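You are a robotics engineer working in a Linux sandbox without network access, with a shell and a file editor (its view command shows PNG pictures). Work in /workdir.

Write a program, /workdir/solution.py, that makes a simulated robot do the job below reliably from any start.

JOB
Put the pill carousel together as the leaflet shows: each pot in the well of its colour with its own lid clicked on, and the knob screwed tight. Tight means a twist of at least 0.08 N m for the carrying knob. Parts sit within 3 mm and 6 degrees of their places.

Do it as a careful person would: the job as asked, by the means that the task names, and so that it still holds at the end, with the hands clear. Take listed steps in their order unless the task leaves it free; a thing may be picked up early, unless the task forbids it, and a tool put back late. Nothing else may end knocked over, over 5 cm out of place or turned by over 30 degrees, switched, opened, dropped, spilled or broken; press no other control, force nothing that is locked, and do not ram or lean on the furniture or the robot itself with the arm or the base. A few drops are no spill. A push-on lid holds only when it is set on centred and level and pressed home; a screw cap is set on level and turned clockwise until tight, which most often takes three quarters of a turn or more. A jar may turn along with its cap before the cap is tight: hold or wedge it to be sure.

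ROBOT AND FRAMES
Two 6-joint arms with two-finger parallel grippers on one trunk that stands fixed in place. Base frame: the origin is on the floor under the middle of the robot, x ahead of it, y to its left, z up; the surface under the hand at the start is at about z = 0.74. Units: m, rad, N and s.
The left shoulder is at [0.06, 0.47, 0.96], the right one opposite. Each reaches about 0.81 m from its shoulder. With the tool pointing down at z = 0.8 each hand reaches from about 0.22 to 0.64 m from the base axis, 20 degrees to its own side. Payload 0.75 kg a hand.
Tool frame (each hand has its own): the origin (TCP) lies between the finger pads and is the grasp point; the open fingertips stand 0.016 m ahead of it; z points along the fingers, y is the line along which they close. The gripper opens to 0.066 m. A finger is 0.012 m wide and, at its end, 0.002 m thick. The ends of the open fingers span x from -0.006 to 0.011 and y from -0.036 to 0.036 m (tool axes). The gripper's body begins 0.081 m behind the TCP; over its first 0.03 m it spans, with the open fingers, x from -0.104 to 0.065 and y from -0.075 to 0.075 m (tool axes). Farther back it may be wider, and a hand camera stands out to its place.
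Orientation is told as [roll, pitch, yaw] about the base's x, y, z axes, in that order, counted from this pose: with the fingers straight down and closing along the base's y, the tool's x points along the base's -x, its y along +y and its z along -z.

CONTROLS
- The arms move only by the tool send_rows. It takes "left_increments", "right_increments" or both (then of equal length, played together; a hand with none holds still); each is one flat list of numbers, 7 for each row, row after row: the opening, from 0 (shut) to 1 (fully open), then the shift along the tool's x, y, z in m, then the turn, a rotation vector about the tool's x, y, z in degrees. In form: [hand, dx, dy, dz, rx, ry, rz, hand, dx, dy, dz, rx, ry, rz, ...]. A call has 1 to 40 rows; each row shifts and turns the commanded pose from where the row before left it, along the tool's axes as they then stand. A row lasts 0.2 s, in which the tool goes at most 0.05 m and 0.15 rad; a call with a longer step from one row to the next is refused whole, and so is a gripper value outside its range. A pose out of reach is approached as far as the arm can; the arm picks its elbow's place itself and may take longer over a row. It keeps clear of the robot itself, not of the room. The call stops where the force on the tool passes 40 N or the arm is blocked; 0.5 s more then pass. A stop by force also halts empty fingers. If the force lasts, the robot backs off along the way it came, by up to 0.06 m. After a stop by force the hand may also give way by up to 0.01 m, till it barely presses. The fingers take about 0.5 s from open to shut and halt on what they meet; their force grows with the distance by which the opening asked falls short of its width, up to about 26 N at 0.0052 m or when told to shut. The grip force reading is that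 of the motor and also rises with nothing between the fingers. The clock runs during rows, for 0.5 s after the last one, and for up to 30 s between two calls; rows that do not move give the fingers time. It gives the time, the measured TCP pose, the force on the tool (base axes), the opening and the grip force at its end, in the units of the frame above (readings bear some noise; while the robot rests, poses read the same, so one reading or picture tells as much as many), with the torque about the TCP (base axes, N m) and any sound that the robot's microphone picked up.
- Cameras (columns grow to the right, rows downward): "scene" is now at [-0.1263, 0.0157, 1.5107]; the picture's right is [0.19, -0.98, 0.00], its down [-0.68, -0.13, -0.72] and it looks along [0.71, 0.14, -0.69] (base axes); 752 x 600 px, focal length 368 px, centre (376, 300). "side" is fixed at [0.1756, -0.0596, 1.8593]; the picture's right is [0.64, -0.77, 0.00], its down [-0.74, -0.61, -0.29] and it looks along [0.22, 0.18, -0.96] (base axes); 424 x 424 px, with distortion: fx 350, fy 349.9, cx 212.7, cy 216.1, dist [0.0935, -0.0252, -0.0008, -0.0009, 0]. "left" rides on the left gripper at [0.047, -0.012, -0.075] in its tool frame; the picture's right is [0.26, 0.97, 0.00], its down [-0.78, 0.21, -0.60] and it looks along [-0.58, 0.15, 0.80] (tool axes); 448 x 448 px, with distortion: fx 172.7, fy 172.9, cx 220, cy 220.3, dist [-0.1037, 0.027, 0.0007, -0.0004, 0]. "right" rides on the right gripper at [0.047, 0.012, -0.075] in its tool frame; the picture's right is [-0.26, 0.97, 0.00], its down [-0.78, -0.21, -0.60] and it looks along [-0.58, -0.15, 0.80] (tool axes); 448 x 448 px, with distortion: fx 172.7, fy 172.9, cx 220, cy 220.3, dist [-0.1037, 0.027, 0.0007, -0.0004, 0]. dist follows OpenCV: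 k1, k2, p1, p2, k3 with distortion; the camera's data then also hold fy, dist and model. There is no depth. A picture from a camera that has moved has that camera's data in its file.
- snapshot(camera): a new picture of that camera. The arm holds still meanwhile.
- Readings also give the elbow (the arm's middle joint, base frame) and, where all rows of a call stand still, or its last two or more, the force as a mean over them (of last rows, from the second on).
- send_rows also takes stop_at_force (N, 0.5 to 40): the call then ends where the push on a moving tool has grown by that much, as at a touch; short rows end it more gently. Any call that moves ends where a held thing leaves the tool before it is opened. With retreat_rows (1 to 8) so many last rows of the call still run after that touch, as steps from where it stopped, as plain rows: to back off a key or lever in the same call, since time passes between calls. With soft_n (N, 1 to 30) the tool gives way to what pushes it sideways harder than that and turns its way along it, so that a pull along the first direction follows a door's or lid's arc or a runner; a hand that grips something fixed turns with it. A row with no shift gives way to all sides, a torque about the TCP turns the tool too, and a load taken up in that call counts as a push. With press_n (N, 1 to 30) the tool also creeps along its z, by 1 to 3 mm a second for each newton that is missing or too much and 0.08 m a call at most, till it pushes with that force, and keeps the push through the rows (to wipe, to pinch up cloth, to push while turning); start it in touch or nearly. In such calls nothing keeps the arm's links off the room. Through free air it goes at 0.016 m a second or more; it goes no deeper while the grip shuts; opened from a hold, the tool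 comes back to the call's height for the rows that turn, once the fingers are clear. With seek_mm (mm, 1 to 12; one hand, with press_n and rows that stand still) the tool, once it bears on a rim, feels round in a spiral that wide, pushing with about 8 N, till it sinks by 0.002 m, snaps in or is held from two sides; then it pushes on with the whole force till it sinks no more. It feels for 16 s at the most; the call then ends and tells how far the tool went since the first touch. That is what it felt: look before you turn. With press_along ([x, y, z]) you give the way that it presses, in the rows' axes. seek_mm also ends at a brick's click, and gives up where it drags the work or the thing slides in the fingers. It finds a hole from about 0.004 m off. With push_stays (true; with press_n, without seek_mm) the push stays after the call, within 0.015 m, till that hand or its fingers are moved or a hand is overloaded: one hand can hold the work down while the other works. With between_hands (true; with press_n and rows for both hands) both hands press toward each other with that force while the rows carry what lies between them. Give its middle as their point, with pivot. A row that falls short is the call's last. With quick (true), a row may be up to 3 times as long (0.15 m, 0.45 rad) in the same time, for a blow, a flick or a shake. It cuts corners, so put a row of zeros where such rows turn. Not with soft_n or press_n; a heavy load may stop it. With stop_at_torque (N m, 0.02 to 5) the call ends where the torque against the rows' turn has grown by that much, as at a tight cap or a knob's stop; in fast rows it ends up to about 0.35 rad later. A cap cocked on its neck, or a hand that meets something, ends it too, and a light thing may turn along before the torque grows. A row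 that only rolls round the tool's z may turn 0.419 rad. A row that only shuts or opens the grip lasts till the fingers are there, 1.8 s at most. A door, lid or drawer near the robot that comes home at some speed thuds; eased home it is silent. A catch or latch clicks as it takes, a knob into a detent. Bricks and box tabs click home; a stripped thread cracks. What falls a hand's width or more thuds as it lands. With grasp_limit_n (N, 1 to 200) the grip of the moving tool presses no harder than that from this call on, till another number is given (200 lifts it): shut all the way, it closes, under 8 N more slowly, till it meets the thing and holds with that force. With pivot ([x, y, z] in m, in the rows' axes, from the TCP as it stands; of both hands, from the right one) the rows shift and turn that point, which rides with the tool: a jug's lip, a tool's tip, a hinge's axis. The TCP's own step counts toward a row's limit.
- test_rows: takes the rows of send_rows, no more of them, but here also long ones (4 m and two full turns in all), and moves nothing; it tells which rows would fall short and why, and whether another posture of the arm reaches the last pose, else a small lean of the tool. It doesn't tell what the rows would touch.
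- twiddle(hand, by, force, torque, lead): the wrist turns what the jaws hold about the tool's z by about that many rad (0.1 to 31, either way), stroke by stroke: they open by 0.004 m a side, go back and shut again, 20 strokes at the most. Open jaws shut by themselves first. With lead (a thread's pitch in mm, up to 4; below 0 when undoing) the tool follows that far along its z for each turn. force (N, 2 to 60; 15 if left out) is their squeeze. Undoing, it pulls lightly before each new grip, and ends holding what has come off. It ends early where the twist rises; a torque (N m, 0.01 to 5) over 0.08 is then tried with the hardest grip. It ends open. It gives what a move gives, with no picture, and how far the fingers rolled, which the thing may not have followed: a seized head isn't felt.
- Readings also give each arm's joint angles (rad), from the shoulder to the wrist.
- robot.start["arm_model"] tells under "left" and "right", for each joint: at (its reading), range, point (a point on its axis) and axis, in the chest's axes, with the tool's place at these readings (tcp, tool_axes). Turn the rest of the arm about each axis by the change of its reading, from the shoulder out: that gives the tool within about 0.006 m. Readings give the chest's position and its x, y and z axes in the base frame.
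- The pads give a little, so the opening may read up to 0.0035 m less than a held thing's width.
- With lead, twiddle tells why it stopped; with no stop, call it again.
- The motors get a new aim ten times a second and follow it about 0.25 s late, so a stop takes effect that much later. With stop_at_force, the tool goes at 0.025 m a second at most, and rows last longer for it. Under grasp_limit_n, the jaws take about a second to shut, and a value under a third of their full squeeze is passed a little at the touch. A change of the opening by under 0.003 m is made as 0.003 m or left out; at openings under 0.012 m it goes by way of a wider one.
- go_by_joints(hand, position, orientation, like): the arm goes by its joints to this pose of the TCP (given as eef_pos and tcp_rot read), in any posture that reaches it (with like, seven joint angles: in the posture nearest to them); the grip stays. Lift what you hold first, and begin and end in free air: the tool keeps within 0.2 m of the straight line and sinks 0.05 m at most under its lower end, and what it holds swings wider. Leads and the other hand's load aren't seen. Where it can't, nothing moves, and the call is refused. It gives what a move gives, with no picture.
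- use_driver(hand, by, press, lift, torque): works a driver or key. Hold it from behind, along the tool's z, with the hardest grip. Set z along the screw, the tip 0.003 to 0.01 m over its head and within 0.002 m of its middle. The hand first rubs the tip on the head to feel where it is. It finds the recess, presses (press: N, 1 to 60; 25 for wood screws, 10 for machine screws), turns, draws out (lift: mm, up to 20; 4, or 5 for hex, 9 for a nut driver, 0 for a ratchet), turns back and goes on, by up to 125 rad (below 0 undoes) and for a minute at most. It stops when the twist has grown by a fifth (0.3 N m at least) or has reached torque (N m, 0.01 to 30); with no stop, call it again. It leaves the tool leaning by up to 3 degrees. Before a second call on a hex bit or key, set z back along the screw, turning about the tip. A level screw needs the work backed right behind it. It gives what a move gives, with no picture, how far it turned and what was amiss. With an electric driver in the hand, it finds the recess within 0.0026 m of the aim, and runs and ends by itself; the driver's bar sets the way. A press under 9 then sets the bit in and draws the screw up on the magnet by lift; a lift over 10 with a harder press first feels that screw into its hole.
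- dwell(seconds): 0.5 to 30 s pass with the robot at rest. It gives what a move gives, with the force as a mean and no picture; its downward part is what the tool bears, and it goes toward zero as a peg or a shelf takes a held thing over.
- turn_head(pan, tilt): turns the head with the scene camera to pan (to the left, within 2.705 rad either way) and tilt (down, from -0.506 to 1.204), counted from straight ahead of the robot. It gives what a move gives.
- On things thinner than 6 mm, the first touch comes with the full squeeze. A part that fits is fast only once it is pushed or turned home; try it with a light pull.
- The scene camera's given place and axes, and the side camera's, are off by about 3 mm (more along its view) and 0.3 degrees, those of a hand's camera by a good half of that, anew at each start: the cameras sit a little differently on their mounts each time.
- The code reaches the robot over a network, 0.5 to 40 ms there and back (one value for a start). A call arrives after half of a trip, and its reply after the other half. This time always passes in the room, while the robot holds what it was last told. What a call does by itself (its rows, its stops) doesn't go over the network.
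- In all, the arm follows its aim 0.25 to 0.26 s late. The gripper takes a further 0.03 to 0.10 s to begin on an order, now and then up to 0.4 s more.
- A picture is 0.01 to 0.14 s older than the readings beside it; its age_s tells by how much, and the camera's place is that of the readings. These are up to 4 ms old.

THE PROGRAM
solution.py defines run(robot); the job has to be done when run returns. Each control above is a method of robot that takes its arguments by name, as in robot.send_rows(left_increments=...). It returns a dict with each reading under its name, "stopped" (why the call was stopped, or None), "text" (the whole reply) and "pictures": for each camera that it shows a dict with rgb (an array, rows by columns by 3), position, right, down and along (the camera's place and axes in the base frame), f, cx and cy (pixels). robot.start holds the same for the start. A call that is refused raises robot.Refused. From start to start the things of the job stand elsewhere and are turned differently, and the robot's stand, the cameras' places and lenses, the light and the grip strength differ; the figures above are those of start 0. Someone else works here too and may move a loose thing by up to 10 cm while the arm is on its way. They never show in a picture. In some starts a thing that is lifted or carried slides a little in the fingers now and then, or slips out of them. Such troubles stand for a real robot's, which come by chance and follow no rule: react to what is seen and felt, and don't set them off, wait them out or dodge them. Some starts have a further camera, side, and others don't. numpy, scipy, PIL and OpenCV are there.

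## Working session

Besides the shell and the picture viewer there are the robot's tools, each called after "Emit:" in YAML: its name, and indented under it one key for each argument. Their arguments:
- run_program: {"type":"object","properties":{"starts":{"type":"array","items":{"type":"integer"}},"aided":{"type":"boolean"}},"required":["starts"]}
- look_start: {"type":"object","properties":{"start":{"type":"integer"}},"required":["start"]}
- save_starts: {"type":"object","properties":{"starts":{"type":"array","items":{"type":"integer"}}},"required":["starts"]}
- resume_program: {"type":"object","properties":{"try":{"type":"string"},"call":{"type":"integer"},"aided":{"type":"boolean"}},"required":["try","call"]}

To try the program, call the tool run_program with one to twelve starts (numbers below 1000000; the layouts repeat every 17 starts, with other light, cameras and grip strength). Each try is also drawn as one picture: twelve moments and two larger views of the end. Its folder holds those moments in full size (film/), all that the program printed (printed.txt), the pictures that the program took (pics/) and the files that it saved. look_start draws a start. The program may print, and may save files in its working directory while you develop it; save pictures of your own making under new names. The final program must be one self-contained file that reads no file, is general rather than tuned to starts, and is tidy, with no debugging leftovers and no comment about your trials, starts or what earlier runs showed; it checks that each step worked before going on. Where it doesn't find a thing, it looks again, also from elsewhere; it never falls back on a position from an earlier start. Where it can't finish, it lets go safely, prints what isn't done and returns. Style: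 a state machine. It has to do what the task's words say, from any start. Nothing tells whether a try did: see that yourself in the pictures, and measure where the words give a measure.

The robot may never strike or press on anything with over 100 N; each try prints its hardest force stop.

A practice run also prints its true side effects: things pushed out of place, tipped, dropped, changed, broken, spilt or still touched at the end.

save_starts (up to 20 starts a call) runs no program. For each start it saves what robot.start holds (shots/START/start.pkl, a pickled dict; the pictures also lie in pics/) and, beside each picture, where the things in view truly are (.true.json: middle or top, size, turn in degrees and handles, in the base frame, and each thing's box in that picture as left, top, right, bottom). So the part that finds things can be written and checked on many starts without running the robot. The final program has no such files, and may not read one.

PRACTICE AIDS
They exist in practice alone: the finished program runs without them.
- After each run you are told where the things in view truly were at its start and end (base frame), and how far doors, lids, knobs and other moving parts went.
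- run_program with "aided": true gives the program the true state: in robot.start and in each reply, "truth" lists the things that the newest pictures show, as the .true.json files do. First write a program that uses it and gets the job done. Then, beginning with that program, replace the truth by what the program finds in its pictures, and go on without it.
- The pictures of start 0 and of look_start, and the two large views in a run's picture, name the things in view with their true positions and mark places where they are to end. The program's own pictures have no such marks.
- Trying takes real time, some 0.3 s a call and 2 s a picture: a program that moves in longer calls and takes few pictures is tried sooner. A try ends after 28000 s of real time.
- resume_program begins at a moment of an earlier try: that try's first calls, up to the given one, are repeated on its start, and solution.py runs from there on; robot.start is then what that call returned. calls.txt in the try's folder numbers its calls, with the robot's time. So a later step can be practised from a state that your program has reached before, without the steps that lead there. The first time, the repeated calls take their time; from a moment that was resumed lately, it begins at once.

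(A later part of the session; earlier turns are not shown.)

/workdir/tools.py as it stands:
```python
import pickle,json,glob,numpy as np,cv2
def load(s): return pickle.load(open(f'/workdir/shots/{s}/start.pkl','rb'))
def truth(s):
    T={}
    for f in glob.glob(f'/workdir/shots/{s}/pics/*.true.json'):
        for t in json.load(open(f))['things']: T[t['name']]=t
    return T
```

View /workdir/pics/a.png

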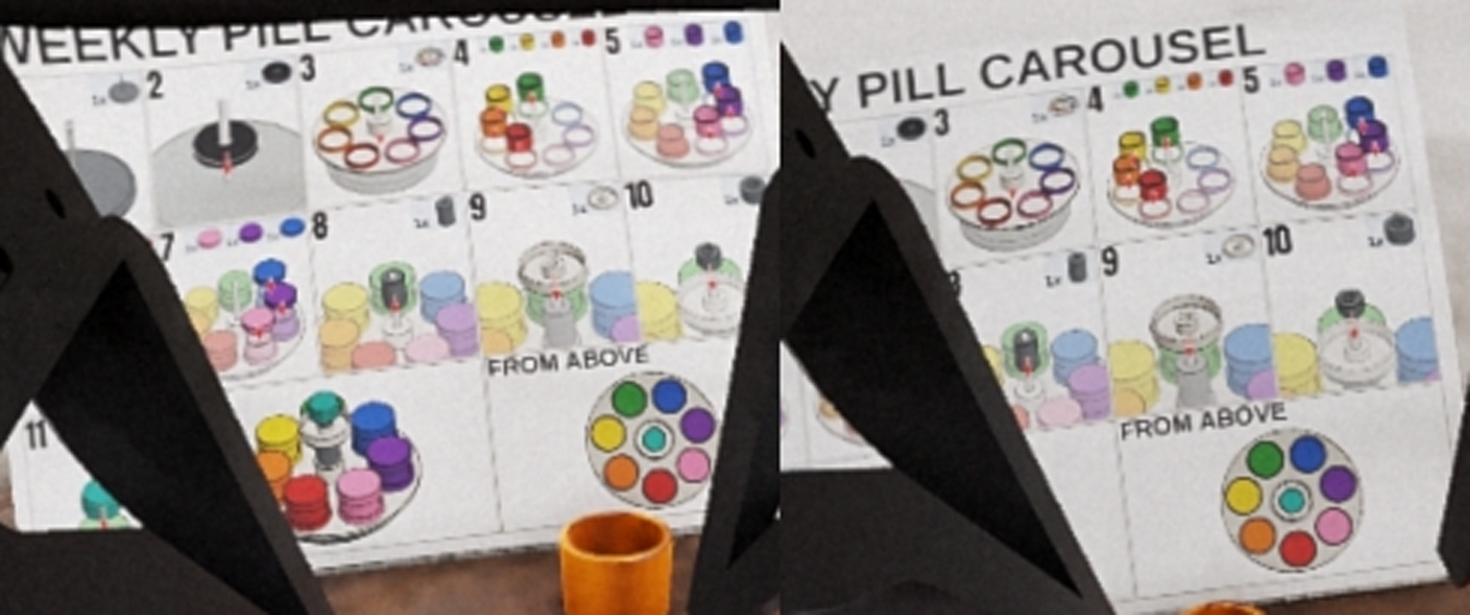

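```bash
cd /workdir
cat > exlib.py <<'E'
import numpy as np, pickle, time
from scipy.spatial.transform import Rotation as Rot
np.set_printoptions(suppress=True,linewidth=200)
R0=np.diag([-1.,1,-1])
def rpy2R(r): return Rot.from_euler('xyz',r).as_matrix()@R0
def R2rpy(R): return Rot.from_matrix(R@R0).as_euler('xyz')
def tilt(yaw,th): return rpy2R([0,-th,yaw])
SH={'left':np.array([.06,.47,.96]),'right':np.array([.06,-.47,.96])}
def az(side,p): return np.arctan2(p[1]-SH[side][1],p[0]-SH[side][0])
LOG=[]
class Arm:
    def __init__(s,robot,side):
        s.robot=robot;s.side=side;s.read(robot.start);s.cp=s.p.copy();s.cR=s.R.copy();s.open=1.
    def read(s,r):
        s.p=np.array(r[s.side+'_eef_pos']);s.R=rpy2R(r[s.side+'_tcp_rot']);s.r=r
    def rows(s,p,R,step=0.04,ang=0.12,p0=None,Rs=None):
        p0=s.cp if p0 is None else p0; Rs=s.cR if Rs is None else Rs
        rv=Rot.from_matrix(Rs.T@R).as_rotvec()
        n=max(1,int(np.ceil(max(np.linalg.norm(p-p0)/step,np.linalg.norm(rv)/ang))))
        out=[];Rc=Rs
        for i in range(n):
            out+=[s.open]+list(Rc.T@(p-p0)/n)+list(np.degrees(rv/n))
            Rc=Rc@Rot.from_rotvec(rv/n).as_matrix()
        return [float(x) for x in out]
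    def log(s,r,tag):
        s.read(r)
        LOG.append((tag,s.side,s.cp.copy(),s.cR.copy(),{k:v for k,v in r.items() if k!='pictures'}))
        extra=[l for l in r['text'].split('\n') if not l.startswith(('t:','left_','right_','chest','head pan','left joints','right joints'))]
        print(tag,s.side[0],s.cp.round(4),'err',((s.p-s.cp)*1000).round(1),np.degrees(Rot.from_matrix(s.R@s.cR.T).as_rotvec()).round(2),'t',r['t'],'F',r[s.side+'_wrist_force'],'g',r[s.side+'_finger_gap'],r[s.side+'_gripper_force'],extra or '')
    def go(s,p,R=None,step=0.04,ang=0.12,hold=0,tag='go',**k):
        p=np.array(p,float);R=s.cR if R is None else R
        r=s.robot.send_rows(**{s.side+'_increments':s.rows(p,R,step,ang)+[s.open,0,0,0,0,0,0]*hold},**k)
        s.cp=p;s.cR=R;s.log(r,tag)
        return r
    def grip(s,gap,**k):
        s.open=min(1.,gap/0.066); return s.go(s.cp,tag='grip',**k)
    def jgo(s,p,R,**k):
        r=s.robot.go_by_joints(hand=s.side,position=[float(x) for x in p],orientation=[float(x) for x in R2rpy(R)],**k)
        s.cp=np.array(p,float);s.cR=R;s.log(r,'jgo');return r
    def snap(s,tag='snap'):
        r=s.robot.snapshot(camera=s.side)
        LOG.append((tag,s.side,s.cp.copy(),s.cR.copy(),dict(r,last={k:v for k,v in s.r.items() if k!='pictures'})))
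        return r
def save(): pickle.dump(LOG,open('log.pkl','wb'))
E
cat > ex2.py <<'E'
def run(robot):
    t0=time.time()
    L=Arm(robot,'left');R=Arm(robot,'right')
    R.go([0.25,-0.45,1.05],tilt(0,0))
    P=np.array([0.42,0.1,0.93]);Q=tilt(az('left',P),0.3)
    L.go(P,Q)
    L.go(P,Q,hold=5)
    for ax in range(3):
        for d in (1,1,1,1,2,2,-1,-1,-1,-1,-2,-2,-2,-2,-2):
            p=L.cp.copy();p[ax]+=d*0.001;L.go(p,tag='step%d'%ax)
    print('real',time.time()-t0)
    L.jgo(P,Q);L.go(P,Q);L.jgo(P+[0,0,0.005],Q);L.jgo(P,Q)
    L.go([0.3,0.15,1.1],tilt(-0.9,0.6))
    Q=tilt(-np.pi/2,np.pi/2-0.001)
    L.go([0.25,-0.03,1.15],Q)
    r=robot.turn_head(pan=0.1,tilt=0.75);print(r['text'],r['pictures'].keys())
    for a in (-0.8,0.77,2.3):
        L.go([0.25,-0.03,1.15],Q@Rot.from_rotvec([0,0,a]).as_matrix())
        robot.snapshot(camera='scene')
    print('real',time.time()-t0)
    for g in (0.055,0.045,0.03,0.02,0.0):
        L.grip(g);L.snap()
    robot.snapshot(camera='scene')
    L.go([0.25,-0.03,1.15],Q@Rot.from_rotvec([0,0,0.77]).as_matrix())
    robot.snapshot(camera='scene')
    print('real',time.time()-t0)
    save()
E
cat exlib.py ex2.py > solution.py
```

```text
(no output)
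```

Emit:
run_program:
  starts: [9]

```text
start 9: the program ran to its end; ended at 60 s after 74 calls; force stops 0; side effects: none; picture: runs/004_start9/film.png
truly, at the start (base frame, m): carousel foot middle [0.487, 0.081, 0.806], turned 180.0 degrees; glide ring middle [0.332, 0.089, 0.744], turned 49.0 degrees; carousel turntable middle [0.521, 0.376, 0.754], turned -117.0 degrees; red pill pot middle [0.336, -0.146, 0.757], turned 145.0 degrees; orange pill pot middle [0.545, -0.054, 0.757], turned 95.0 degrees; yellow pill pot middle [0.571, -0.149, 0.757], turned -53.0 degrees; green pill pot middle [0.315, -0.443, 0.757], turned 167.0 degrees; blue pill pot middle [0.65, -0.372, 0.757], turned -29.0 degrees; purple pill pot middle [0.578, -0.369, 0.757], turned -89.0 degrees; pink pill pot middle [0.424, -0.118, 0.757], turned 43.0 degrees; long column middle [0.302, 0.212, 0.76], turned 58.0 degrees; dose dish middle [0.319, 0.321, 0.747], turned 65.0 degrees; short column middle [0.29, 0.39, 0.746], turned 73.0 degrees; red pot lid middle [0.463, -0.45, 0.746], turned 131.0 degrees; orange pot lid middle [0.5, -0.171, 0.746], turned -96.0 degrees; yellow pot lid middle [0.3, -0.05, 0.746], turned -19.0 degrees
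truly, at the end (base frame, m): carousel foot middle [0.487, 0.081, 0.806], turned 180.0 degrees; glide ring middle [0.332, 0.089, 0.744], turned 49.0 degrees; carousel turntable middle [0.521, 0.376, 0.754], turned -117.0 degrees; red pill pot middle [0.336, -0.146, 0.757], turned 145.0 degrees; orange pill pot middle [0.545, -0.054, 0.757], turned 95.0 degrees; yellow pill pot middle [0.571, -0.149, 0.757], turned -53.0 degrees; green pill pot middle [0.315, -0.443, 0.757], turned 167.0 degrees; blue pill pot middle [0.65, -0.372, 0.757], turned -29.0 degrees; purple pill pot middle [0.578, -0.369, 0.757], turned -89.0 degrees; pink pill pot middle [0.424, -0.118, 0.757], turned 43.0 degrees; long column middle [0.302, 0.212, 0.76], turned 58.0 degrees; dose dish middle [0.319, 0.321, 0.747], turned 65.0 degrees; short column middle [0.29, 0.39, 0.746], turned 73.0 degrees; red pot lid middle [0.463, -0.45, 0.746], turned 131.0 degrees; orange pot lid middle [0.5, -0.171, 0.746], turned -96.0 degrees; yellow pot lid middle [0.3, -0.05, 0.746], turned -19.0 degrees
 0.2 -4.4] [0.45 0.36 0.25] t 38.8 F [-1.5, 1.4, 1.5] g 0.066 0.2 
go l [0.42 0.1  0.93] err [-1.4  0.3 -4.7] [ 0.56  0.24 -0.04] t 39.5 F [1.4, -1.6, 2.4] g 0.066 0.1 
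jgo l [0.42  0.1   0.935] err [ -3.    2.2 -10.1] [ 1.02  0.76 -0.06] t 40.2 F [-3.8, 3.3, -1.6] g 0.066 0.0 
jgo l [0.42 0.1  0.93] err [-1.9  1.1 -4.9] [ 0.77  0.52 -0.06] t 41.0 F [0.5, -1.4, 3.7] g 0.066 0.0 
go l [0.3  0.15 1.1 ] err [ 0.3 -1.3 -9.3] [ 1.17  0.74 -0.13] t 42.8 F [5.3, -6.6, 4.4] g 0.066 0.1 
go l [ 0.25 -0.03  1.15] err [  0.2   1.6 -12.1] [1.73 0.58 0.22] t 45.3 F [-4.9, 7.4, -0.8] g 0.066 0.0 
t: 46.4
left_eef_pos: [0.2504, -0.029, 1.1394]
left_tcp_rot: [-0.403, -1.543, -1.166]
left_wrist_force: [-2.8, 5.3, -1.2]
left_moment: [0.04, -0.08, -0.01]
left_finger_gap: 0.066
left_gripper_force: 0.1
left_joint angles: [1.005, 0.056, 0.0, 1.897, 2.068, 0.654, -2.178]
left_elbow: [0.101, 0.4059, 1.256]
right_eef_pos: [0.2489, -0.4496, 1.0489]
right_tcp_rot: [0.011, -0.002, 0.002]
right_wrist_force: [0.6, -0.8, 0.6]
right_moment: [0.03, 0.03, 0.02]
right_finger_gap: 0.066
right_gripper_force: 0.0
right_joint angles: [0.098, -0.565, 0.0, 2.124, 0.01, 1.58, 0.096]
right_elbow: [-0.0499, -0.4811, 1.245]
chest position: [0.0001, 0.0001, 0.96]
chest axes: [[1.0, 0.0, 0.0], [0.0, 1.0, 0.0], [0.0, 0.0, 1.0]]
head pan, tilt: [0.099, 0.752] dict_keys([])
go l [ 0.25 -0.03  1.15] err [ 0.7  0.7 -9.6] [1.09 0.55 0.3 ] t 48.3 F [-2.5, 5.5, -2.3] g 0.066 0.0 
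go l [ 0.25 -0.03  1.15] err [ 1.   0.5 -8.9] [0.96 0.42 0.29] t 51.6 F [-1.7, 1.9, 1.1] g 0.066 0.1 
go l [ 0.25 -0.03  1.15] err [ -0.2   0.7 -10.8] [ 1.45 81.27  1.01] t 52.5 F [-4.3, 5.9, -1.8] g 0.066 0.0 ['left hand out of reach, approached as far as the arm can: row 2 (row 2: joint 6 at its end (1 is at the shoulder); short by 0.001 m and 0.105 rad)']
real 76.00993990898132
grip l [ 0.25 -0.03  1.15] err [ -0.1   0.6 -10.3] [ 1.33 81.09  1.02] t 53.5 F [-4.2, 6.6, -1.8] g 0.055 0.1 
grip l [ 0.25 -0.03  1.15] err [-0.5  0.2 -9.7] [ 1.66 80.86  0.93] t 54.4 F [-2.1, 3.7, -1.8] g 0.045 0.0 
grip l [ 0.25 -0.03  1.15] err [-0.3  0.1 -8.6] [ 1.45 81.09  0.73] t 55.1 F [-3.2, 3.3, 0.2] g 0.03 0.0 
grip l [ 0.25 -0.03  1.15] err [-0.6  0.1 -9. ] [ 1.57 80.8   0.74] t 56.0 F [-3.8, 4.8, -1.0] g 0.02 0.1 
grip l [ 0.25 -0.03  1.15] err [ 0.8  0.  -9.1] [ 1.33 80.98  1.16] t 57.0 F [-0.7, 2.5, -1.2] g 0.0 21.6 
go l [ 0.25 -0.03  1.15] err [ 0.5 -0.2 -7.2] [ 1.03 80.7   0.66] t 60.1 F [-1.9, 0.8, 0.8] g 0.0 21.4 
real 93.69021439552307
```

```bash
cd /workdir; ls runs; cut -c1-150 runs/*_start9/printed.txt | grep -v '^left_\|^right_\|^chest'
```

```text
002_start2
004_start9
go r [ 0.25 -0.45  1.05] err [ 1.7  0.6 -0.2] [ 0.57 -0.11  0.  ] t 2.1 F [6.4, 0.9, 2.8] g 0.066 0.0 
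go l [0.42 0.1  0.93] err [-1.5  3.3  0.6] [0.36 0.04 0.24] t 4.3 F [-5.9, 5.2, 1.2] g 0.066 0.1 
go l [0.42 0.1  0.93] err [-1.1  2.8  0.5] [0.24 0.   0.23] t 6.0 F [-5.5, 5.5, 0.3] g 0.066 0.0 
step0 l [0.421 0.1   0.93 ] err [-1.5  2.3 -0.5] [0.24 0.   0.23] t 6.7 F [-8.4, 7.9, -0.4] g 0.066 0.1 
step0 l [0.422 0.1   0.93 ] err [-2.3  2.  -0.2] [0.24 0.   0.11] t 7.4 F [-8.1, 7.0, -1.6] g 0.066 0.1 
step0 l [0.423 0.1   0.93 ] err [-2.6  1.6 -0.1] [ 0.16 -0.08  0.11] t 8.1 F [-8.1, 7.5, -1.5] g 0.066 0.1 
step0 l [0.424 0.1   0.93 ] err [-2.2  0.8  0.2] [ 0.03 -0.2   0.11] t 8.8 F [-8.1, 7.7, -1.1] g 0.066 0.1 
step0 l [0.426 0.1   0.93 ] err [-2.5  1.   0.9] [ 0.03 -0.2   0.11] t 9.5 F [-8.5, 8.5, -2.0] g 0.066 0.1 
step0 l [0.428 0.1   0.93 ] err [-2.1  1.3  1.1] [ 0.03 -0.2   0.11] t 10.2 F [-8.8, 7.6, -1.9] g 0.066 0.0 
step0 l [0.427 0.1   0.93 ] err [-1.   1.3  1.2] [ 0.03 -0.2   0.11] t 11.0 F [-5.8, 4.2, 1.3] g 0.066 0.1 
step0 l [0.426 0.1   0.93 ] err [0.  1.2 1.2] [ 0.03 -0.2   0.11] t 11.7 F [-3.0, 2.8, 0.0] g 0.066 0.1 
step0 l [0.425 0.1   0.93 ] err [1.  1.2 1.1] [ 0.03 -0.2   0.11] t 12.4 F [-0.7, 1.3, 0.5] g 0.066 0.0 
step0 l [0.424 0.1   0.93 ] err [1.7 0.9 1.1] [ 0.11 -0.2   0.19] t 13.1 F [1.4, -1.2, 0.9] g 0.066 0.0 
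step0 l [0.422 0.1   0.93 ] err [ 2.1  0.4 -0.1] [ 0.12 -0.04  0.15] t 13.8 F [5.5, -5.1, 2.4] g 0.066 0.0 
step0 l [0.42 0.1  0.93] err [ 1.2  0.4 -2.7] [0.36 0.2  0.1 ] t 14.5 F [7.1, -6.8, 0.6] g 0.066 0.0 
step0 l [0.418 0.1   0.93 ] err [ 1.5  0.6 -5. ] [0.49 0.32 0.21] t 15.2 F [8.1, -7.8, 0.9] g 0.066 0.0 
step0 l [0.416 0.1   0.93 ] err [ 1.7  0.6 -7. ] [0.61 0.52 0.19] t 15.9 F [8.3, -8.7, 0.0] g 0.066 0.1 
step0 l [0.414 0.1   0.93 ] err [ 1.5  0.9 -7.2] [0.65 0.56 0.19] t 16.7 F [9.8, -10.1, -0.5] g 0.066 0.1 
step1 l [0.414 0.101 0.93 ] err [ 1.1 -0.4 -7.3] [0.65 0.56 0.19] t 17.4 F [10.1, -9.1, -0.6] g 0.066 0.1 
step1 l [0.414 0.102 0.93 ] err [ 0.5 -0.7 -7.4] [0.65 0.56 0.19] t 18.1 F [9.2, -10.4, -0.5] g 0.066 0.1 
step1 l [0.414 0.103 0.93 ] err [ 0.4 -1.6 -7.4] [0.65 0.56 0.19] t 18.8 F [9.1, -10.1, -0.5] g 0.066 0.0 
step1 l [0.414 0.104 0.93 ] err [-0.5 -1.1 -7.9] [0.77 0.44 0.13] t 19.5 F [9.5, -9.8, 0.1] g 0.066 0.1 
step1 l [0.414 0.106 0.93 ] err [ 0.4 -0.8 -7.4] [0.77 0.44 0.13] t 20.2 F [9.5, -9.8, -1.8] g 0.066 0.1 
step1 l [0.414 0.108 0.93 ] err [ 0.4 -0.2 -7.4] [0.77 0.44 0.13] t 20.9 F [8.9, -9.2, -0.5] g 0.066 0.0 
step1 l [0.414 0.107 0.93 ] err [ 0.2  1.  -7.5] [0.77 0.44 0.13] t 21.7 F [5.0, -4.4, -2.2] g 0.066 0.1 
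step1 l [0.414 0.106 0.93 ] err [ 0.2  1.9 -7.3] [0.77 0.44 0.13] t 22.4 F [1.5, -2.9, -2.9] g 0.066 0.2 
step1 l [0.414 0.105 0.93 ] err [ 0.3  2.9 -7.2] [0.77 0.44 0.13] t 23.1 F [2.1, -2.8, -2.4] g 0.066 0.1 
step1 l [0.414 0.104 0.93 ] err [-0.6  2.9 -6.9] [0.77 0.44 0.13] t 23.8 F [-3.2, 3.2, -4.0] g 0.066 0.1 
step1 l [0.414 0.102 0.93 ] err [-0.6  2.4 -4.6] [0.37 0.28 0.08] t 24.5 F [-4.0, 5.4, -3.3] g 0.066 0.0 
step1 l [0.414 0.1   0.93 ] err [-1.1  2.9 -3.5] [0.36 0.2  0.21] t 25.2 F [-4.7, 6.1, -4.0] g 0.066 0.1 
step1 l [0.414 0.098 0.93 ] err [-0.7  2.3 -0.3] [ 0.08 -0.08  0.21] t 25.9 F [-6.8, 7.9, -2.4] g 0.066 0.1 
step1 l [0.414 0.096 0.93 ] err [ 0.   2.4 -0.1] [-0.01 -0.16  0.21] t 26.6 F [-8.2, 7.4, -2.4] g 0.066 0.1 
step1 l [0.414 0.094 0.93 ] err [-0.5  2.5  0.2] [-0.01 -0.16  0.1 ] t 27.4 F [-8.2, 8.4, -1.3] g 0.066 0.0 
step2 l [0.414 0.094 0.931] err [-0.8  2.8 -0.9] [ 0.12 -0.04  0.27] t 28.1 F [-6.6, 7.7, -1.5] g 0.066 0.0 
step2 l [0.414 0.094 0.932] err [-0.2  2.   0. ] [ 0.08 -0.08  0.27] t 28.8 F [-7.8, 8.0, -1.4] g 0.066 0.0 
step2 l [0.414 0.094 0.933] err [-0.3  2.2 -1. ] [ 0.12 -0.04  0.27] t 29.5 F [-6.6, 6.9, -2.4] g 0.066 0.0 
step2 l [0.414 0.094 0.934] err [-0.5  2.4 -2. ] [0.24 0.08 0.1 ] t 30.2 F [-6.1, 7.0, -3.0] g 0.066 0.0 
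step2 l [0.414 0.094 0.936] err [-0.9  2.9 -3.8] [0.36 0.2  0.1 ] t 30.9 F [-5.0, 6.0, -3.9] g 0.066 0.0 
step2 l [0.414 0.094 0.938] err [-0.1  2.1 -3.3] [0.4  0.16 0.11] t 31.6 F [-3.5, 4.0, -3.0] g 0.066 0.1 
step2 l [0.414 0.094 0.937] err [-0.1  2.  -2.1] [0.32 0.08 0.11] t 32.4 F [-3.9, 2.9, -1.7] g 0.066 0.0 
step2 l [0.414 0.094 0.936] err [ 0.  2. -1.] [0.32 0.08 0.11] t 33.1 F [-2.7, 2.9, -0.8] g 0.066 0.1 
step2 l [0.414 0.094 0.935] err [0.1 1.8 0.1] [0.32 0.08 0.11] t 33.8 F [-1.1, 2.1, 0.4] g 0.066 0.0 
step2 l [0.414 0.094 0.934] err [0.  1.6 1.1] [0.28 0.04 0.11] t 34.5 F [-1.8, 2.3, 0.3] g 0.066 0.0 
step2 l [0.414 0.094 0.932] err [1.  0.7 3.5] [-0.09 -0.24  0.1 ] t 35.2 F [-2.0, 2.4, 2.5] g 0.066 0.1 
step2 l [0.414 0.094 0.93 ] err [1.5 0.1 5.6] [-0.29 -0.44  0.21] t 35.9 F [-0.1, -0.2, 3.9] g 0.066 0.0 
step2 l [0.414 0.094 0.928] err [ 1.9 -0.3  6.1] [-0.37 -0.52  0.21] t 36.6 F [2.2, -1.8, 3.6] g 0.066 0.2 
step2 l [0.414 0.094 0.926] err [ 1.7 -0.4  5.7] [-0.37 -0.52  0.21] t 37.3 F [1.5, -2.2, 4.6] g 0.066 0.1 
step2 l [0.414 0.094 0.924] err [ 1.9 -0.7  5.6] [-0.37 -0.52  0.21] t 38.1 F [0.1, 0.0, 3.6] g 0.066 0.1 
real 51.45110845565796
jgo l [0.42 0.1  0.93] err [-1.3  0.2 -4.4] [0.45 0.36 0.25] t 38.8 F [-1.5, 1.4, 1.5] g 0.066 0.2 
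go l [0.42 0.1  0.93] err [-1.4  0.3 -4.7] [ 0.56  0.24 -0.04] t 39.5 F [1.4, -1.6, 2.4] g 0.066 0.1 
jgo l [0.42  0.1   0.935] err [ -3.    2.2 -10.1] [ 1.02  0.76 -0.06] t 40.2 F [-3.8, 3.3, -1.6] g 0.066 0.0 
jgo l [0.42 0.1  0.93] err [-1.9  1.1 -4.9] [ 0.77  0.52 -0.06] t 41.0 F [0.5, -1.4, 3.7] g 0.066 0.0 
go l [0.3  0.15 1.1 ] err [ 0.3 -1.3 -9.3] [ 1.17  0.74 -0.13] t 42.8 F [5.3, -6.6, 4.4] g 0.066 0.1 
go l [ 0.25 -0.03  1.15] err [  0.2   1.6 -12.1] [1.73 0.58 0.22] t 45.3 F [-4.9, 7.4, -0.8] g 0.066 0.0 
t: 46.4
head pan, tilt: [0.099, 0.752] dict_keys([])
go l [ 0.25 -0.03  1.15] err [ 0.7  0.7 -9.6] [1.09 0.55 0.3 ] t 48.3 F [-2.5, 5.5, -2.3] g 0.066 0.0 
go l [ 0.25 -0.03  1.15] err [ 1.   0.5 -8.9] [0.96 0.42 0.29] t 51.6 F [-1.7, 1.9, 1.1] g 0.066 0.1 
go l [ 0.25 -0.03  1.15] err [ -0.2   0.7 -10.8] [ 1.45 81.27  1.01] t 52.5 F [-4.3, 5.9, -1.8] g 0.066 0.0 ['left hand out of reach, approached as fa
real 76.00993990898132
grip l [ 0.25 -0.03  1.15] err [ -0.1   0.6 -10.3] [ 1.33 81.09  1.02] t 53.5 F [-4.2, 6.6, -1.8] g 0.055 0.1 
grip l [ 0.25 -0.03  1.15] err [-0.5  0.2 -9.7] [ 1.66 80.86  0.93] t 54.4 F [-2.1, 3.7, -1.8] g 0.045 0.0 
grip l [ 0.25 -0.03  1.15] err [-0.3  0.1 -8.6] [ 1.45 81.09  0.73] t 55.1 F [-3.2, 3.3, 0.2] g 0.03 0.0 
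grip l [ 0.25 -0.03  1.15] err [-0.6  0.1 -9. ] [ 1.57 80.8   0.74] t 56.0 F [-3.8, 4.8, -1.0] g 0.02 0.1 
grip l [ 0.25 -0.03  1.15] err [ 0.8  0.  -9.1] [ 1.33 80.98  1.16] t 57.0 F [-0.7, 2.5, -1.2] g 0.0 21.6 
go l [ 0.25 -0.03  1.15] err [ 0.5 -0.2 -7.2] [ 1.03 80.7   0.66] t 60.1 F [-1.9, 0.8, 0.8] g 0.0 21.4 
real 93.69021439552307
```

```bash
cd /workdir; cat > kin.py <<'E'
import numpy as np
from scipy.spatial.transform import Rotation as Rot
R0=np.diag([-1.,1,-1])
SH={'left':np.array([.06,.47,.96]),'right':np.array([.06,-.47,.96])}
UP=np.hypot(.3,.06);BEND=np.arctan2(.06,.3);FORE=.3;HAND=.1997
def Rx(a): c,s=np.cos(a),np.sin(a); return np.array([[1,0,0],[0,c,-s],[0,s,c]])
def Ry(a): c,s=np.cos(a),np.sin(a); return np.array([[c,0,s],[0,1,0],[-s,0,c]])
def Rz(a): c,s=np.cos(a),np.sin(a); return np.array([[c,-s,0],[s,c,0],[0,0,1]])
def fk(side,q):
    A=Rz(q[0]); B=A@Ry(q[1]+q[2])
    w=SH[side]+A@Ry(q[1]+BEND)@[0,0,UP]+B@[0,0,FORE]
    R=B@Rz(q[3])@Ry(q[4])@Rz(q[5])
    return w+R[:,2]*HAND,R
def ik(side,p,R):
    w=p-R[:,2]*HAND-SH[side]; d=np.linalg.norm(w); r=np.hypot(w[0],w[1])
    if d>=UP+FORE: return None
    q0=np.arctan2(w[1],w[0])
    up=np.arctan2(r,w[2])-np.arccos((UP**2+d*d-FORE**2)/(2*UP*d))
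    fo=np.arctan2(r-UP*np.sin(up),w[2]-UP*np.cos(up))
    M=(Rz(q0)@Ry(fo)).T@R
    return np.array([q0,up-BEND,fo-up+BEND,np.arctan2(M[1,2],M[0,2]),np.arccos(M[2,2]),np.arctan2(M[2,1],-M[2,0])])
E
python3 -c "
from kin import *
import pickle,glob,cv2
np.set_printoptions(suppress=True,linewidth=200,precision=1)
L=pickle.load(open('runs/004_start9/log.pkl','rb'))
def rpy2R(r): return Rot.from_euler('xyz',r).as_matrix()@R0
for tag,side,cp,cR,r in L[:54]:
    p=np.array(r[side+'_eef_pos']);R=rpy2R(r[side+'_tcp_rot'])
    qm=ik(side,p,R);qc=ik(side,cp,cR);qr=np.array(r[side+'_joint angles'])[[0,1,3,4,5,6]]
    if tag=='go': print(np.array2string(qm,precision=4),np.array2string(qr,precision=4))
    print(tag,(qc-ik('left',L[1][2],L[1][3]))*1000,(qc-qm)*1000)
f=sorted(glob.glob('runs/004_start9/pics/*scene.png'))[1:]
ims=[cv2.resize(cv2.imread(x)[170:400,230:560],None,fx=2,fy=2,interpolation=cv2.INTER_CUBIC) for x in f]
g=np.vstack([np.hstack(ims[:2]),np.hstack(ims[3:5])])
g=(255*(g/255.)**0.6).astype(np.uint8)
cv2.imwrite('pics/a.png',g)
"
```

```text
[ 0.0969 -0.5574  2.1177  0.0098  1.5784  0.097 ] [ 0.098 -0.555  2.115  0.01   1.58   0.098]
go [ 904.  -960.3  634.6    0.   625.7  104.9] [ 7.9 -4.   1.9 -9.8  5.1  7.9]
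[-0.7986  0.39    1.496   0.0058  0.9606 -0.0058] [ 0.799  0.391  1.494 -0.007  0.962  0.005]
go [0. 0. 0. 0. 0. 0.] [ -0.5   8.9 -11.   -5.8  -2.8   5.8]
[-0.7983  0.391   1.4951  0.0045  0.9585 -0.0047] [ 0.799  0.393  1.492 -0.005  0.96   0.005]
go [0. 0. 0. 0. 0. 0.] [ -0.8   7.8 -10.1  -4.5  -0.7   4.7]
step0 [ 1.6  2.3 -3.6 -0.6  1.4  1.8] [  0.5   6.5 -11.6  -5.    2.    6.3]
step0 [ 3.1  4.5 -7.3 -1.1  2.7  3.6] [  2.    8.  -12.8  -4.8   1.9   5.7]
step0 [  4.7   6.8 -10.9  -1.7   4.1   5.4] [  3.1   8.9 -14.5  -5.2   4.6   6.9]
step0 [  6.2   9.1 -14.6  -2.2   5.5   7.2] [  3.6   8.2 -12.9  -5.4   6.7   7.6]
step0 [  9.3  13.7 -22.   -3.3   8.3  10.8] [  3.8  10.1 -13.5  -5.4   5.4   7.7]
step0 [ 12.4  18.3 -29.4  -4.4  11.2  14.3] [  2.7  10.1 -12.9  -5.    4.8   6.4]
step0 [ 10.9  16.  -25.7  -3.9   9.7  12.6] [ 1.   7.7 -8.6 -4.4  3.   4.5]
step0 [  9.3  13.7 -22.   -3.3   8.3  10.8] [-0.4  5.2 -4.5 -3.9  1.4  2.9]
step0 [  7.8  11.4 -18.3  -2.8   6.9   9. ] [-1.9  2.8 -1.  -3.3  0.3  1.1]
step0 [  6.2   9.1 -14.6  -2.2   5.5   7.2] [-2.  -0.1  3.8 -4.9 -2.7  2.9]
step0 [ 3.1  4.5 -7.3 -1.1  2.7  3.6] [-2.7 -4.5  7.1 -2.2 -3.6  0.7]
step0 [0. 0. 0. 0. 0. 0.] [-1.5 -8.5  5.7 -2.3 -4.1  1. ]
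step0 [-3.1 -4.5  7.2  1.1 -2.7 -3.7] [ -2.  -12.9   5.1  -2.8  -2.3   2.6]
step0 [-6.3 -9.  14.4  2.3 -5.4 -7.4] [ -2.8 -17.7   6.6  -1.2  -2.9   1. ]
step0 [ -9.5 -13.4  21.4   3.4  -8.  -11.1] [ -3.  -17.3   5.5  -1.1  -3.1   0.8]
step1 [ -8.  -15.7  25.1   2.9  -9.4  -9.3] [ -0.4 -19.6   8.7  -2.   -4.1   3.8]
step1 [ -6.4 -18.1  28.8   2.3 -10.7  -7.5] [  1.1 -19.1   7.4  -2.5  -3.4   5.5]
step1 [ -4.9 -20.4  32.5   1.8 -12.1  -5.7] [  2.6 -20.9  10.4  -3.1  -4.5   7.3]
step1 [ -3.4 -22.7  36.1   1.2 -13.4  -3.9] [  4.4 -18.4   4.4  -6.8  -1.1   9.2]
step1 [ -0.3 -27.2  43.4   0.1 -16.1  -0.3] [  2.5 -19.1   7.3  -6.2  -3.2   7.1]
step1 [  2.9 -31.8  50.5  -1.  -18.7   3.3] [  1.6 -17.7   5.   -5.9  -2.3   6.1]
step1 [  1.3 -29.5  47.   -0.5 -17.4   1.5] [  0.1 -14.7  -0.2  -5.4  -0.2   4.3]
step1 [ -0.3 -27.2  43.4   0.1 -16.1  -0.3] [ -1.4 -12.4  -3.1  -4.9   0.5   2.6]
step1 [ -1.8 -25.   39.7   0.7 -14.8  -2.1] [ -3.1 -10.2  -6.2  -4.2   1.4   0.6]
step1 [ -3.4 -22.7  36.1   1.2 -13.4  -3.9] [-1.6 -7.9 -8.8 -4.7  1.7  2.3]
step1 [ -6.4 -18.1  28.8   2.3 -10.7  -7.5] [ -2.2  -2.6 -10.5  -0.8   5.1  -0.5]
step1 [ -9.5 -13.4  21.4   3.4  -8.  -11.1] [ -1.4   1.5 -13.2  -3.    4.7   3.4]
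step1 [-12.5  -8.8  14.    4.5  -5.2 -14.6] [ -1.1   6.6 -11.5  -3.2   4.9   3.8]
step1 [-15.5  -4.1   6.5   5.6  -2.4 -18.1] [ -2.3   6.6 -11.3  -2.8   6.7   2.4]
step1 [-18.5   0.6  -1.    6.7   0.4 -21.6] [ -1.9   8.3 -13.   -2.2   6.6   0.5]
step2 [-18.5  -0.4  -2.8   6.7   3.3 -21.6] [ -1.5   6.8 -13.9  -3.4   6.    4.4]
step2 [-18.5  -1.4  -4.7   6.7   6.2 -21.5] [-1.3  5.1 -8.2 -3.5  3.   4.7]
step2 [-18.5  -2.5  -6.5   6.7   9.1 -21.5] [ -1.4   4.2 -10.1  -3.4   4.8   4.5]
step2 [-18.5  -3.5  -8.4   6.6  12.  -21.5] [ -1.8   2.5 -10.1  -2.1   3.6   0.6]
step2 [-18.5  -5.5 -12.2   6.6  17.7 -21.4] [ -1.9   1.1 -13.6  -2.    5.4   0.4]
step2 [-18.5  -7.5 -16.    6.6  23.5 -21.4] [-1.6 -2.  -6.8 -3.3  1.8  1.4]
step2 [-18.5  -6.5 -14.1   6.6  20.6 -21.4] [-1.4  0.  -6.3 -3.4  1.3  1.6]
step2 [-18.5  -5.5 -12.2   6.6  17.7 -21.4] [-1.6  0.9 -3.9 -3.3 -2.1  1.4]
step2 [-18.5  -4.5 -10.3   6.6  14.8 -21.5] [-1.4  1.3 -0.7 -3.4 -5.7  1.5]
step2 [-18.5  -3.5  -8.4   6.6  12.  -21.5] [-1.   2.6  0.5 -3.5 -7.2  2.1]
step2 [-18.5  -1.4  -4.7   6.7   6.2 -21.5] [-1.6  5.2  3.1 -2.3 -4.3  0.8]
step2 [-18.5   0.6  -1.    6.7   0.4 -21.6] [-1.2  7.6  5.5 -3.3 -4.2  3.6]
step2 [-18.5   2.7   2.6   6.7  -5.3 -21.6] [-1.2  7.5  7.  -3.4 -3.6  3.7]
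step2 [-18.5   4.9   6.2   6.8 -11.  -21.7] [-0.7  7.4  5.8 -3.6 -2.3  4.2]
step2 [-18.5   7.1   9.7   6.8 -16.7 -21.7] [-0.6  6.2  7.4 -3.6 -2.7  4.4]
jgo [0. 0. 0. 0. 0. 0.] [ 2.7 -6.9 -2.4 -3.6 -0.8  8.6]
[-0.8023  0.4056  1.4886  0.0054  0.9574 -0.0044] [ 0.801  0.407  1.485 -0.003  0.96   0.002]
go [0. 0. 0. 0. 0. 0.] [ 3.2 -6.7 -3.7 -5.4  0.4  4.4]
jgo [ 0.  -5.1 -9.3  0.  14.4  0. ] [  2.4 -11.  -13.4  -3.8   2.4   2.7]
jgo [0. 0. 0. 0. 0. 0.] [ 2.4 -7.3 -2.3 -3.8 -6.5  2.6]
[-0.9399 -0.2215  1.8179  0.0273  0.9698 -0.0455] [ 0.941 -0.22   1.815 -0.028  0.972  0.045]
go [-138.9 -637.8  327.6   26.    10.6  -46.1] [  1.8 -17.4  -5.3  -1.3  -1.3  -0.6]
[-1.0057  0.0524  1.9021 -2.0666  0.6498  2.177 ] [ 1.005  0.054  1.899  2.061  0.651 -2.173]
go [ -207.6  -349.    398.7 -2080.5  -298.5  2187. ] [ -1.   -2.5 -18.5 -13.9   9.4  10. ]
```

View /workdir/pics/a.png

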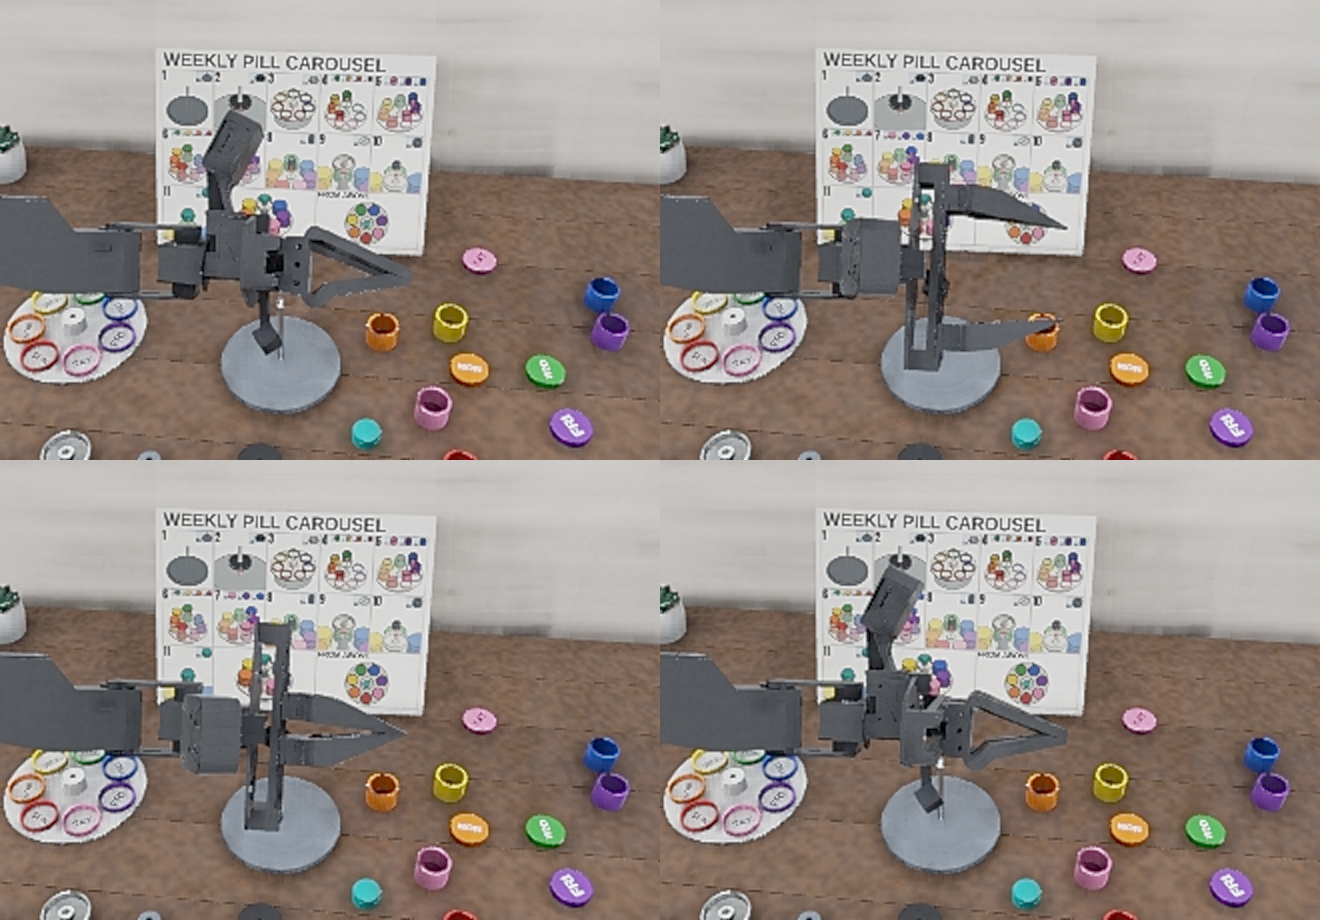

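```bash
cd /workdir
cat > ex3.py <<'E'
def run(robot):
    L=Arm(robot,'left');R=Arm(robot,'right')
    R.go([0.25,-0.45,1.05],tilt(0,0))
    def look(A,xy,z,th,tag,dyaw=0,back=0):
        a=az(A.side,xy)
        P=np.array([xy[0]-back*np.cos(a),xy[1]-back*np.sin(a),z]);Q=tilt(a+dyaw,th)
        if np.linalg.norm(P[:2]-A.cp[:2])>0.07:
            A.go([A.cp[0],A.cp[1],0.9]);A.go([P[0],P[1],max(z,0.9)],Q)
        A.go(P,Q,hold=1,tag=tag);A.snap(tag)
    foot=(0.487,0.081)
    look(L,foot,0.95,0.1,'foot');look(L,foot,0.91,0.3,'foot');look(L,foot,0.90,0.6,'foot')
    L.go([0.43,0.13,0.9]);L.go([0.44,0.125,0.86],tilt(-0.74,0.7),hold=1);L.snap('foot');L.go([0.43,0.13,0.93])
    look(L,(0.521,0.376),0.87,0.0,'tt');look(L,(0.521,0.376),0.81,0.0,'tt');look(L,(0.521,0.376),0.81,0.5,'tt')
    for n,xy,z in (('short',(0.29,0.39),0.785),('dish',(0.319,0.321),0.785),('long',(0.302,0.212),0.81),('ring',(0.332,0.089),0.785)):
        look(L,xy,z,0.0,n);look(L,xy,z,0.45,n)
    L.go([0.33,0.1,0.95]);L.go([0.25,0.45,1.05],tilt(0,0))
    robot.snapshot(camera='scene')
    for n,xy,z in (('yellowlid',(0.3,-0.05),0.785),('knob',(0.385,-0.025),0.80),('pinkpot',(0.424,-0.118),0.80),('orangepot',(0.545,-0.054),0.80),('redlid',(0.463,-0.45),0.785)):
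        look(R,xy,z,0.0 if n!='orangepot' else 0.3,n);look(R,xy,z,0.5,n)
    save()
E
cat exlib.py ex3.py > solution.py; python3 -c "
from tools import *
p=load(9)['pictures']['scene']
im=p['rgb'].astype(int)
m=(im[...,1]>im[...,0]+50)&(abs(im[...,1]-im[...,2])<25);v,u=np.nonzero(m);u=np.median(u);v=np.median(v)
r=p['along']+p['right']*(u-p['cx'])/p['f']+p['down']*(v-p['cy'])/p['f'];print(p['position']+r*(0.755-p['position'][2])/r[2])
"
```

```text
[ 0.38545115 -0.02951533  0.755     ]
```

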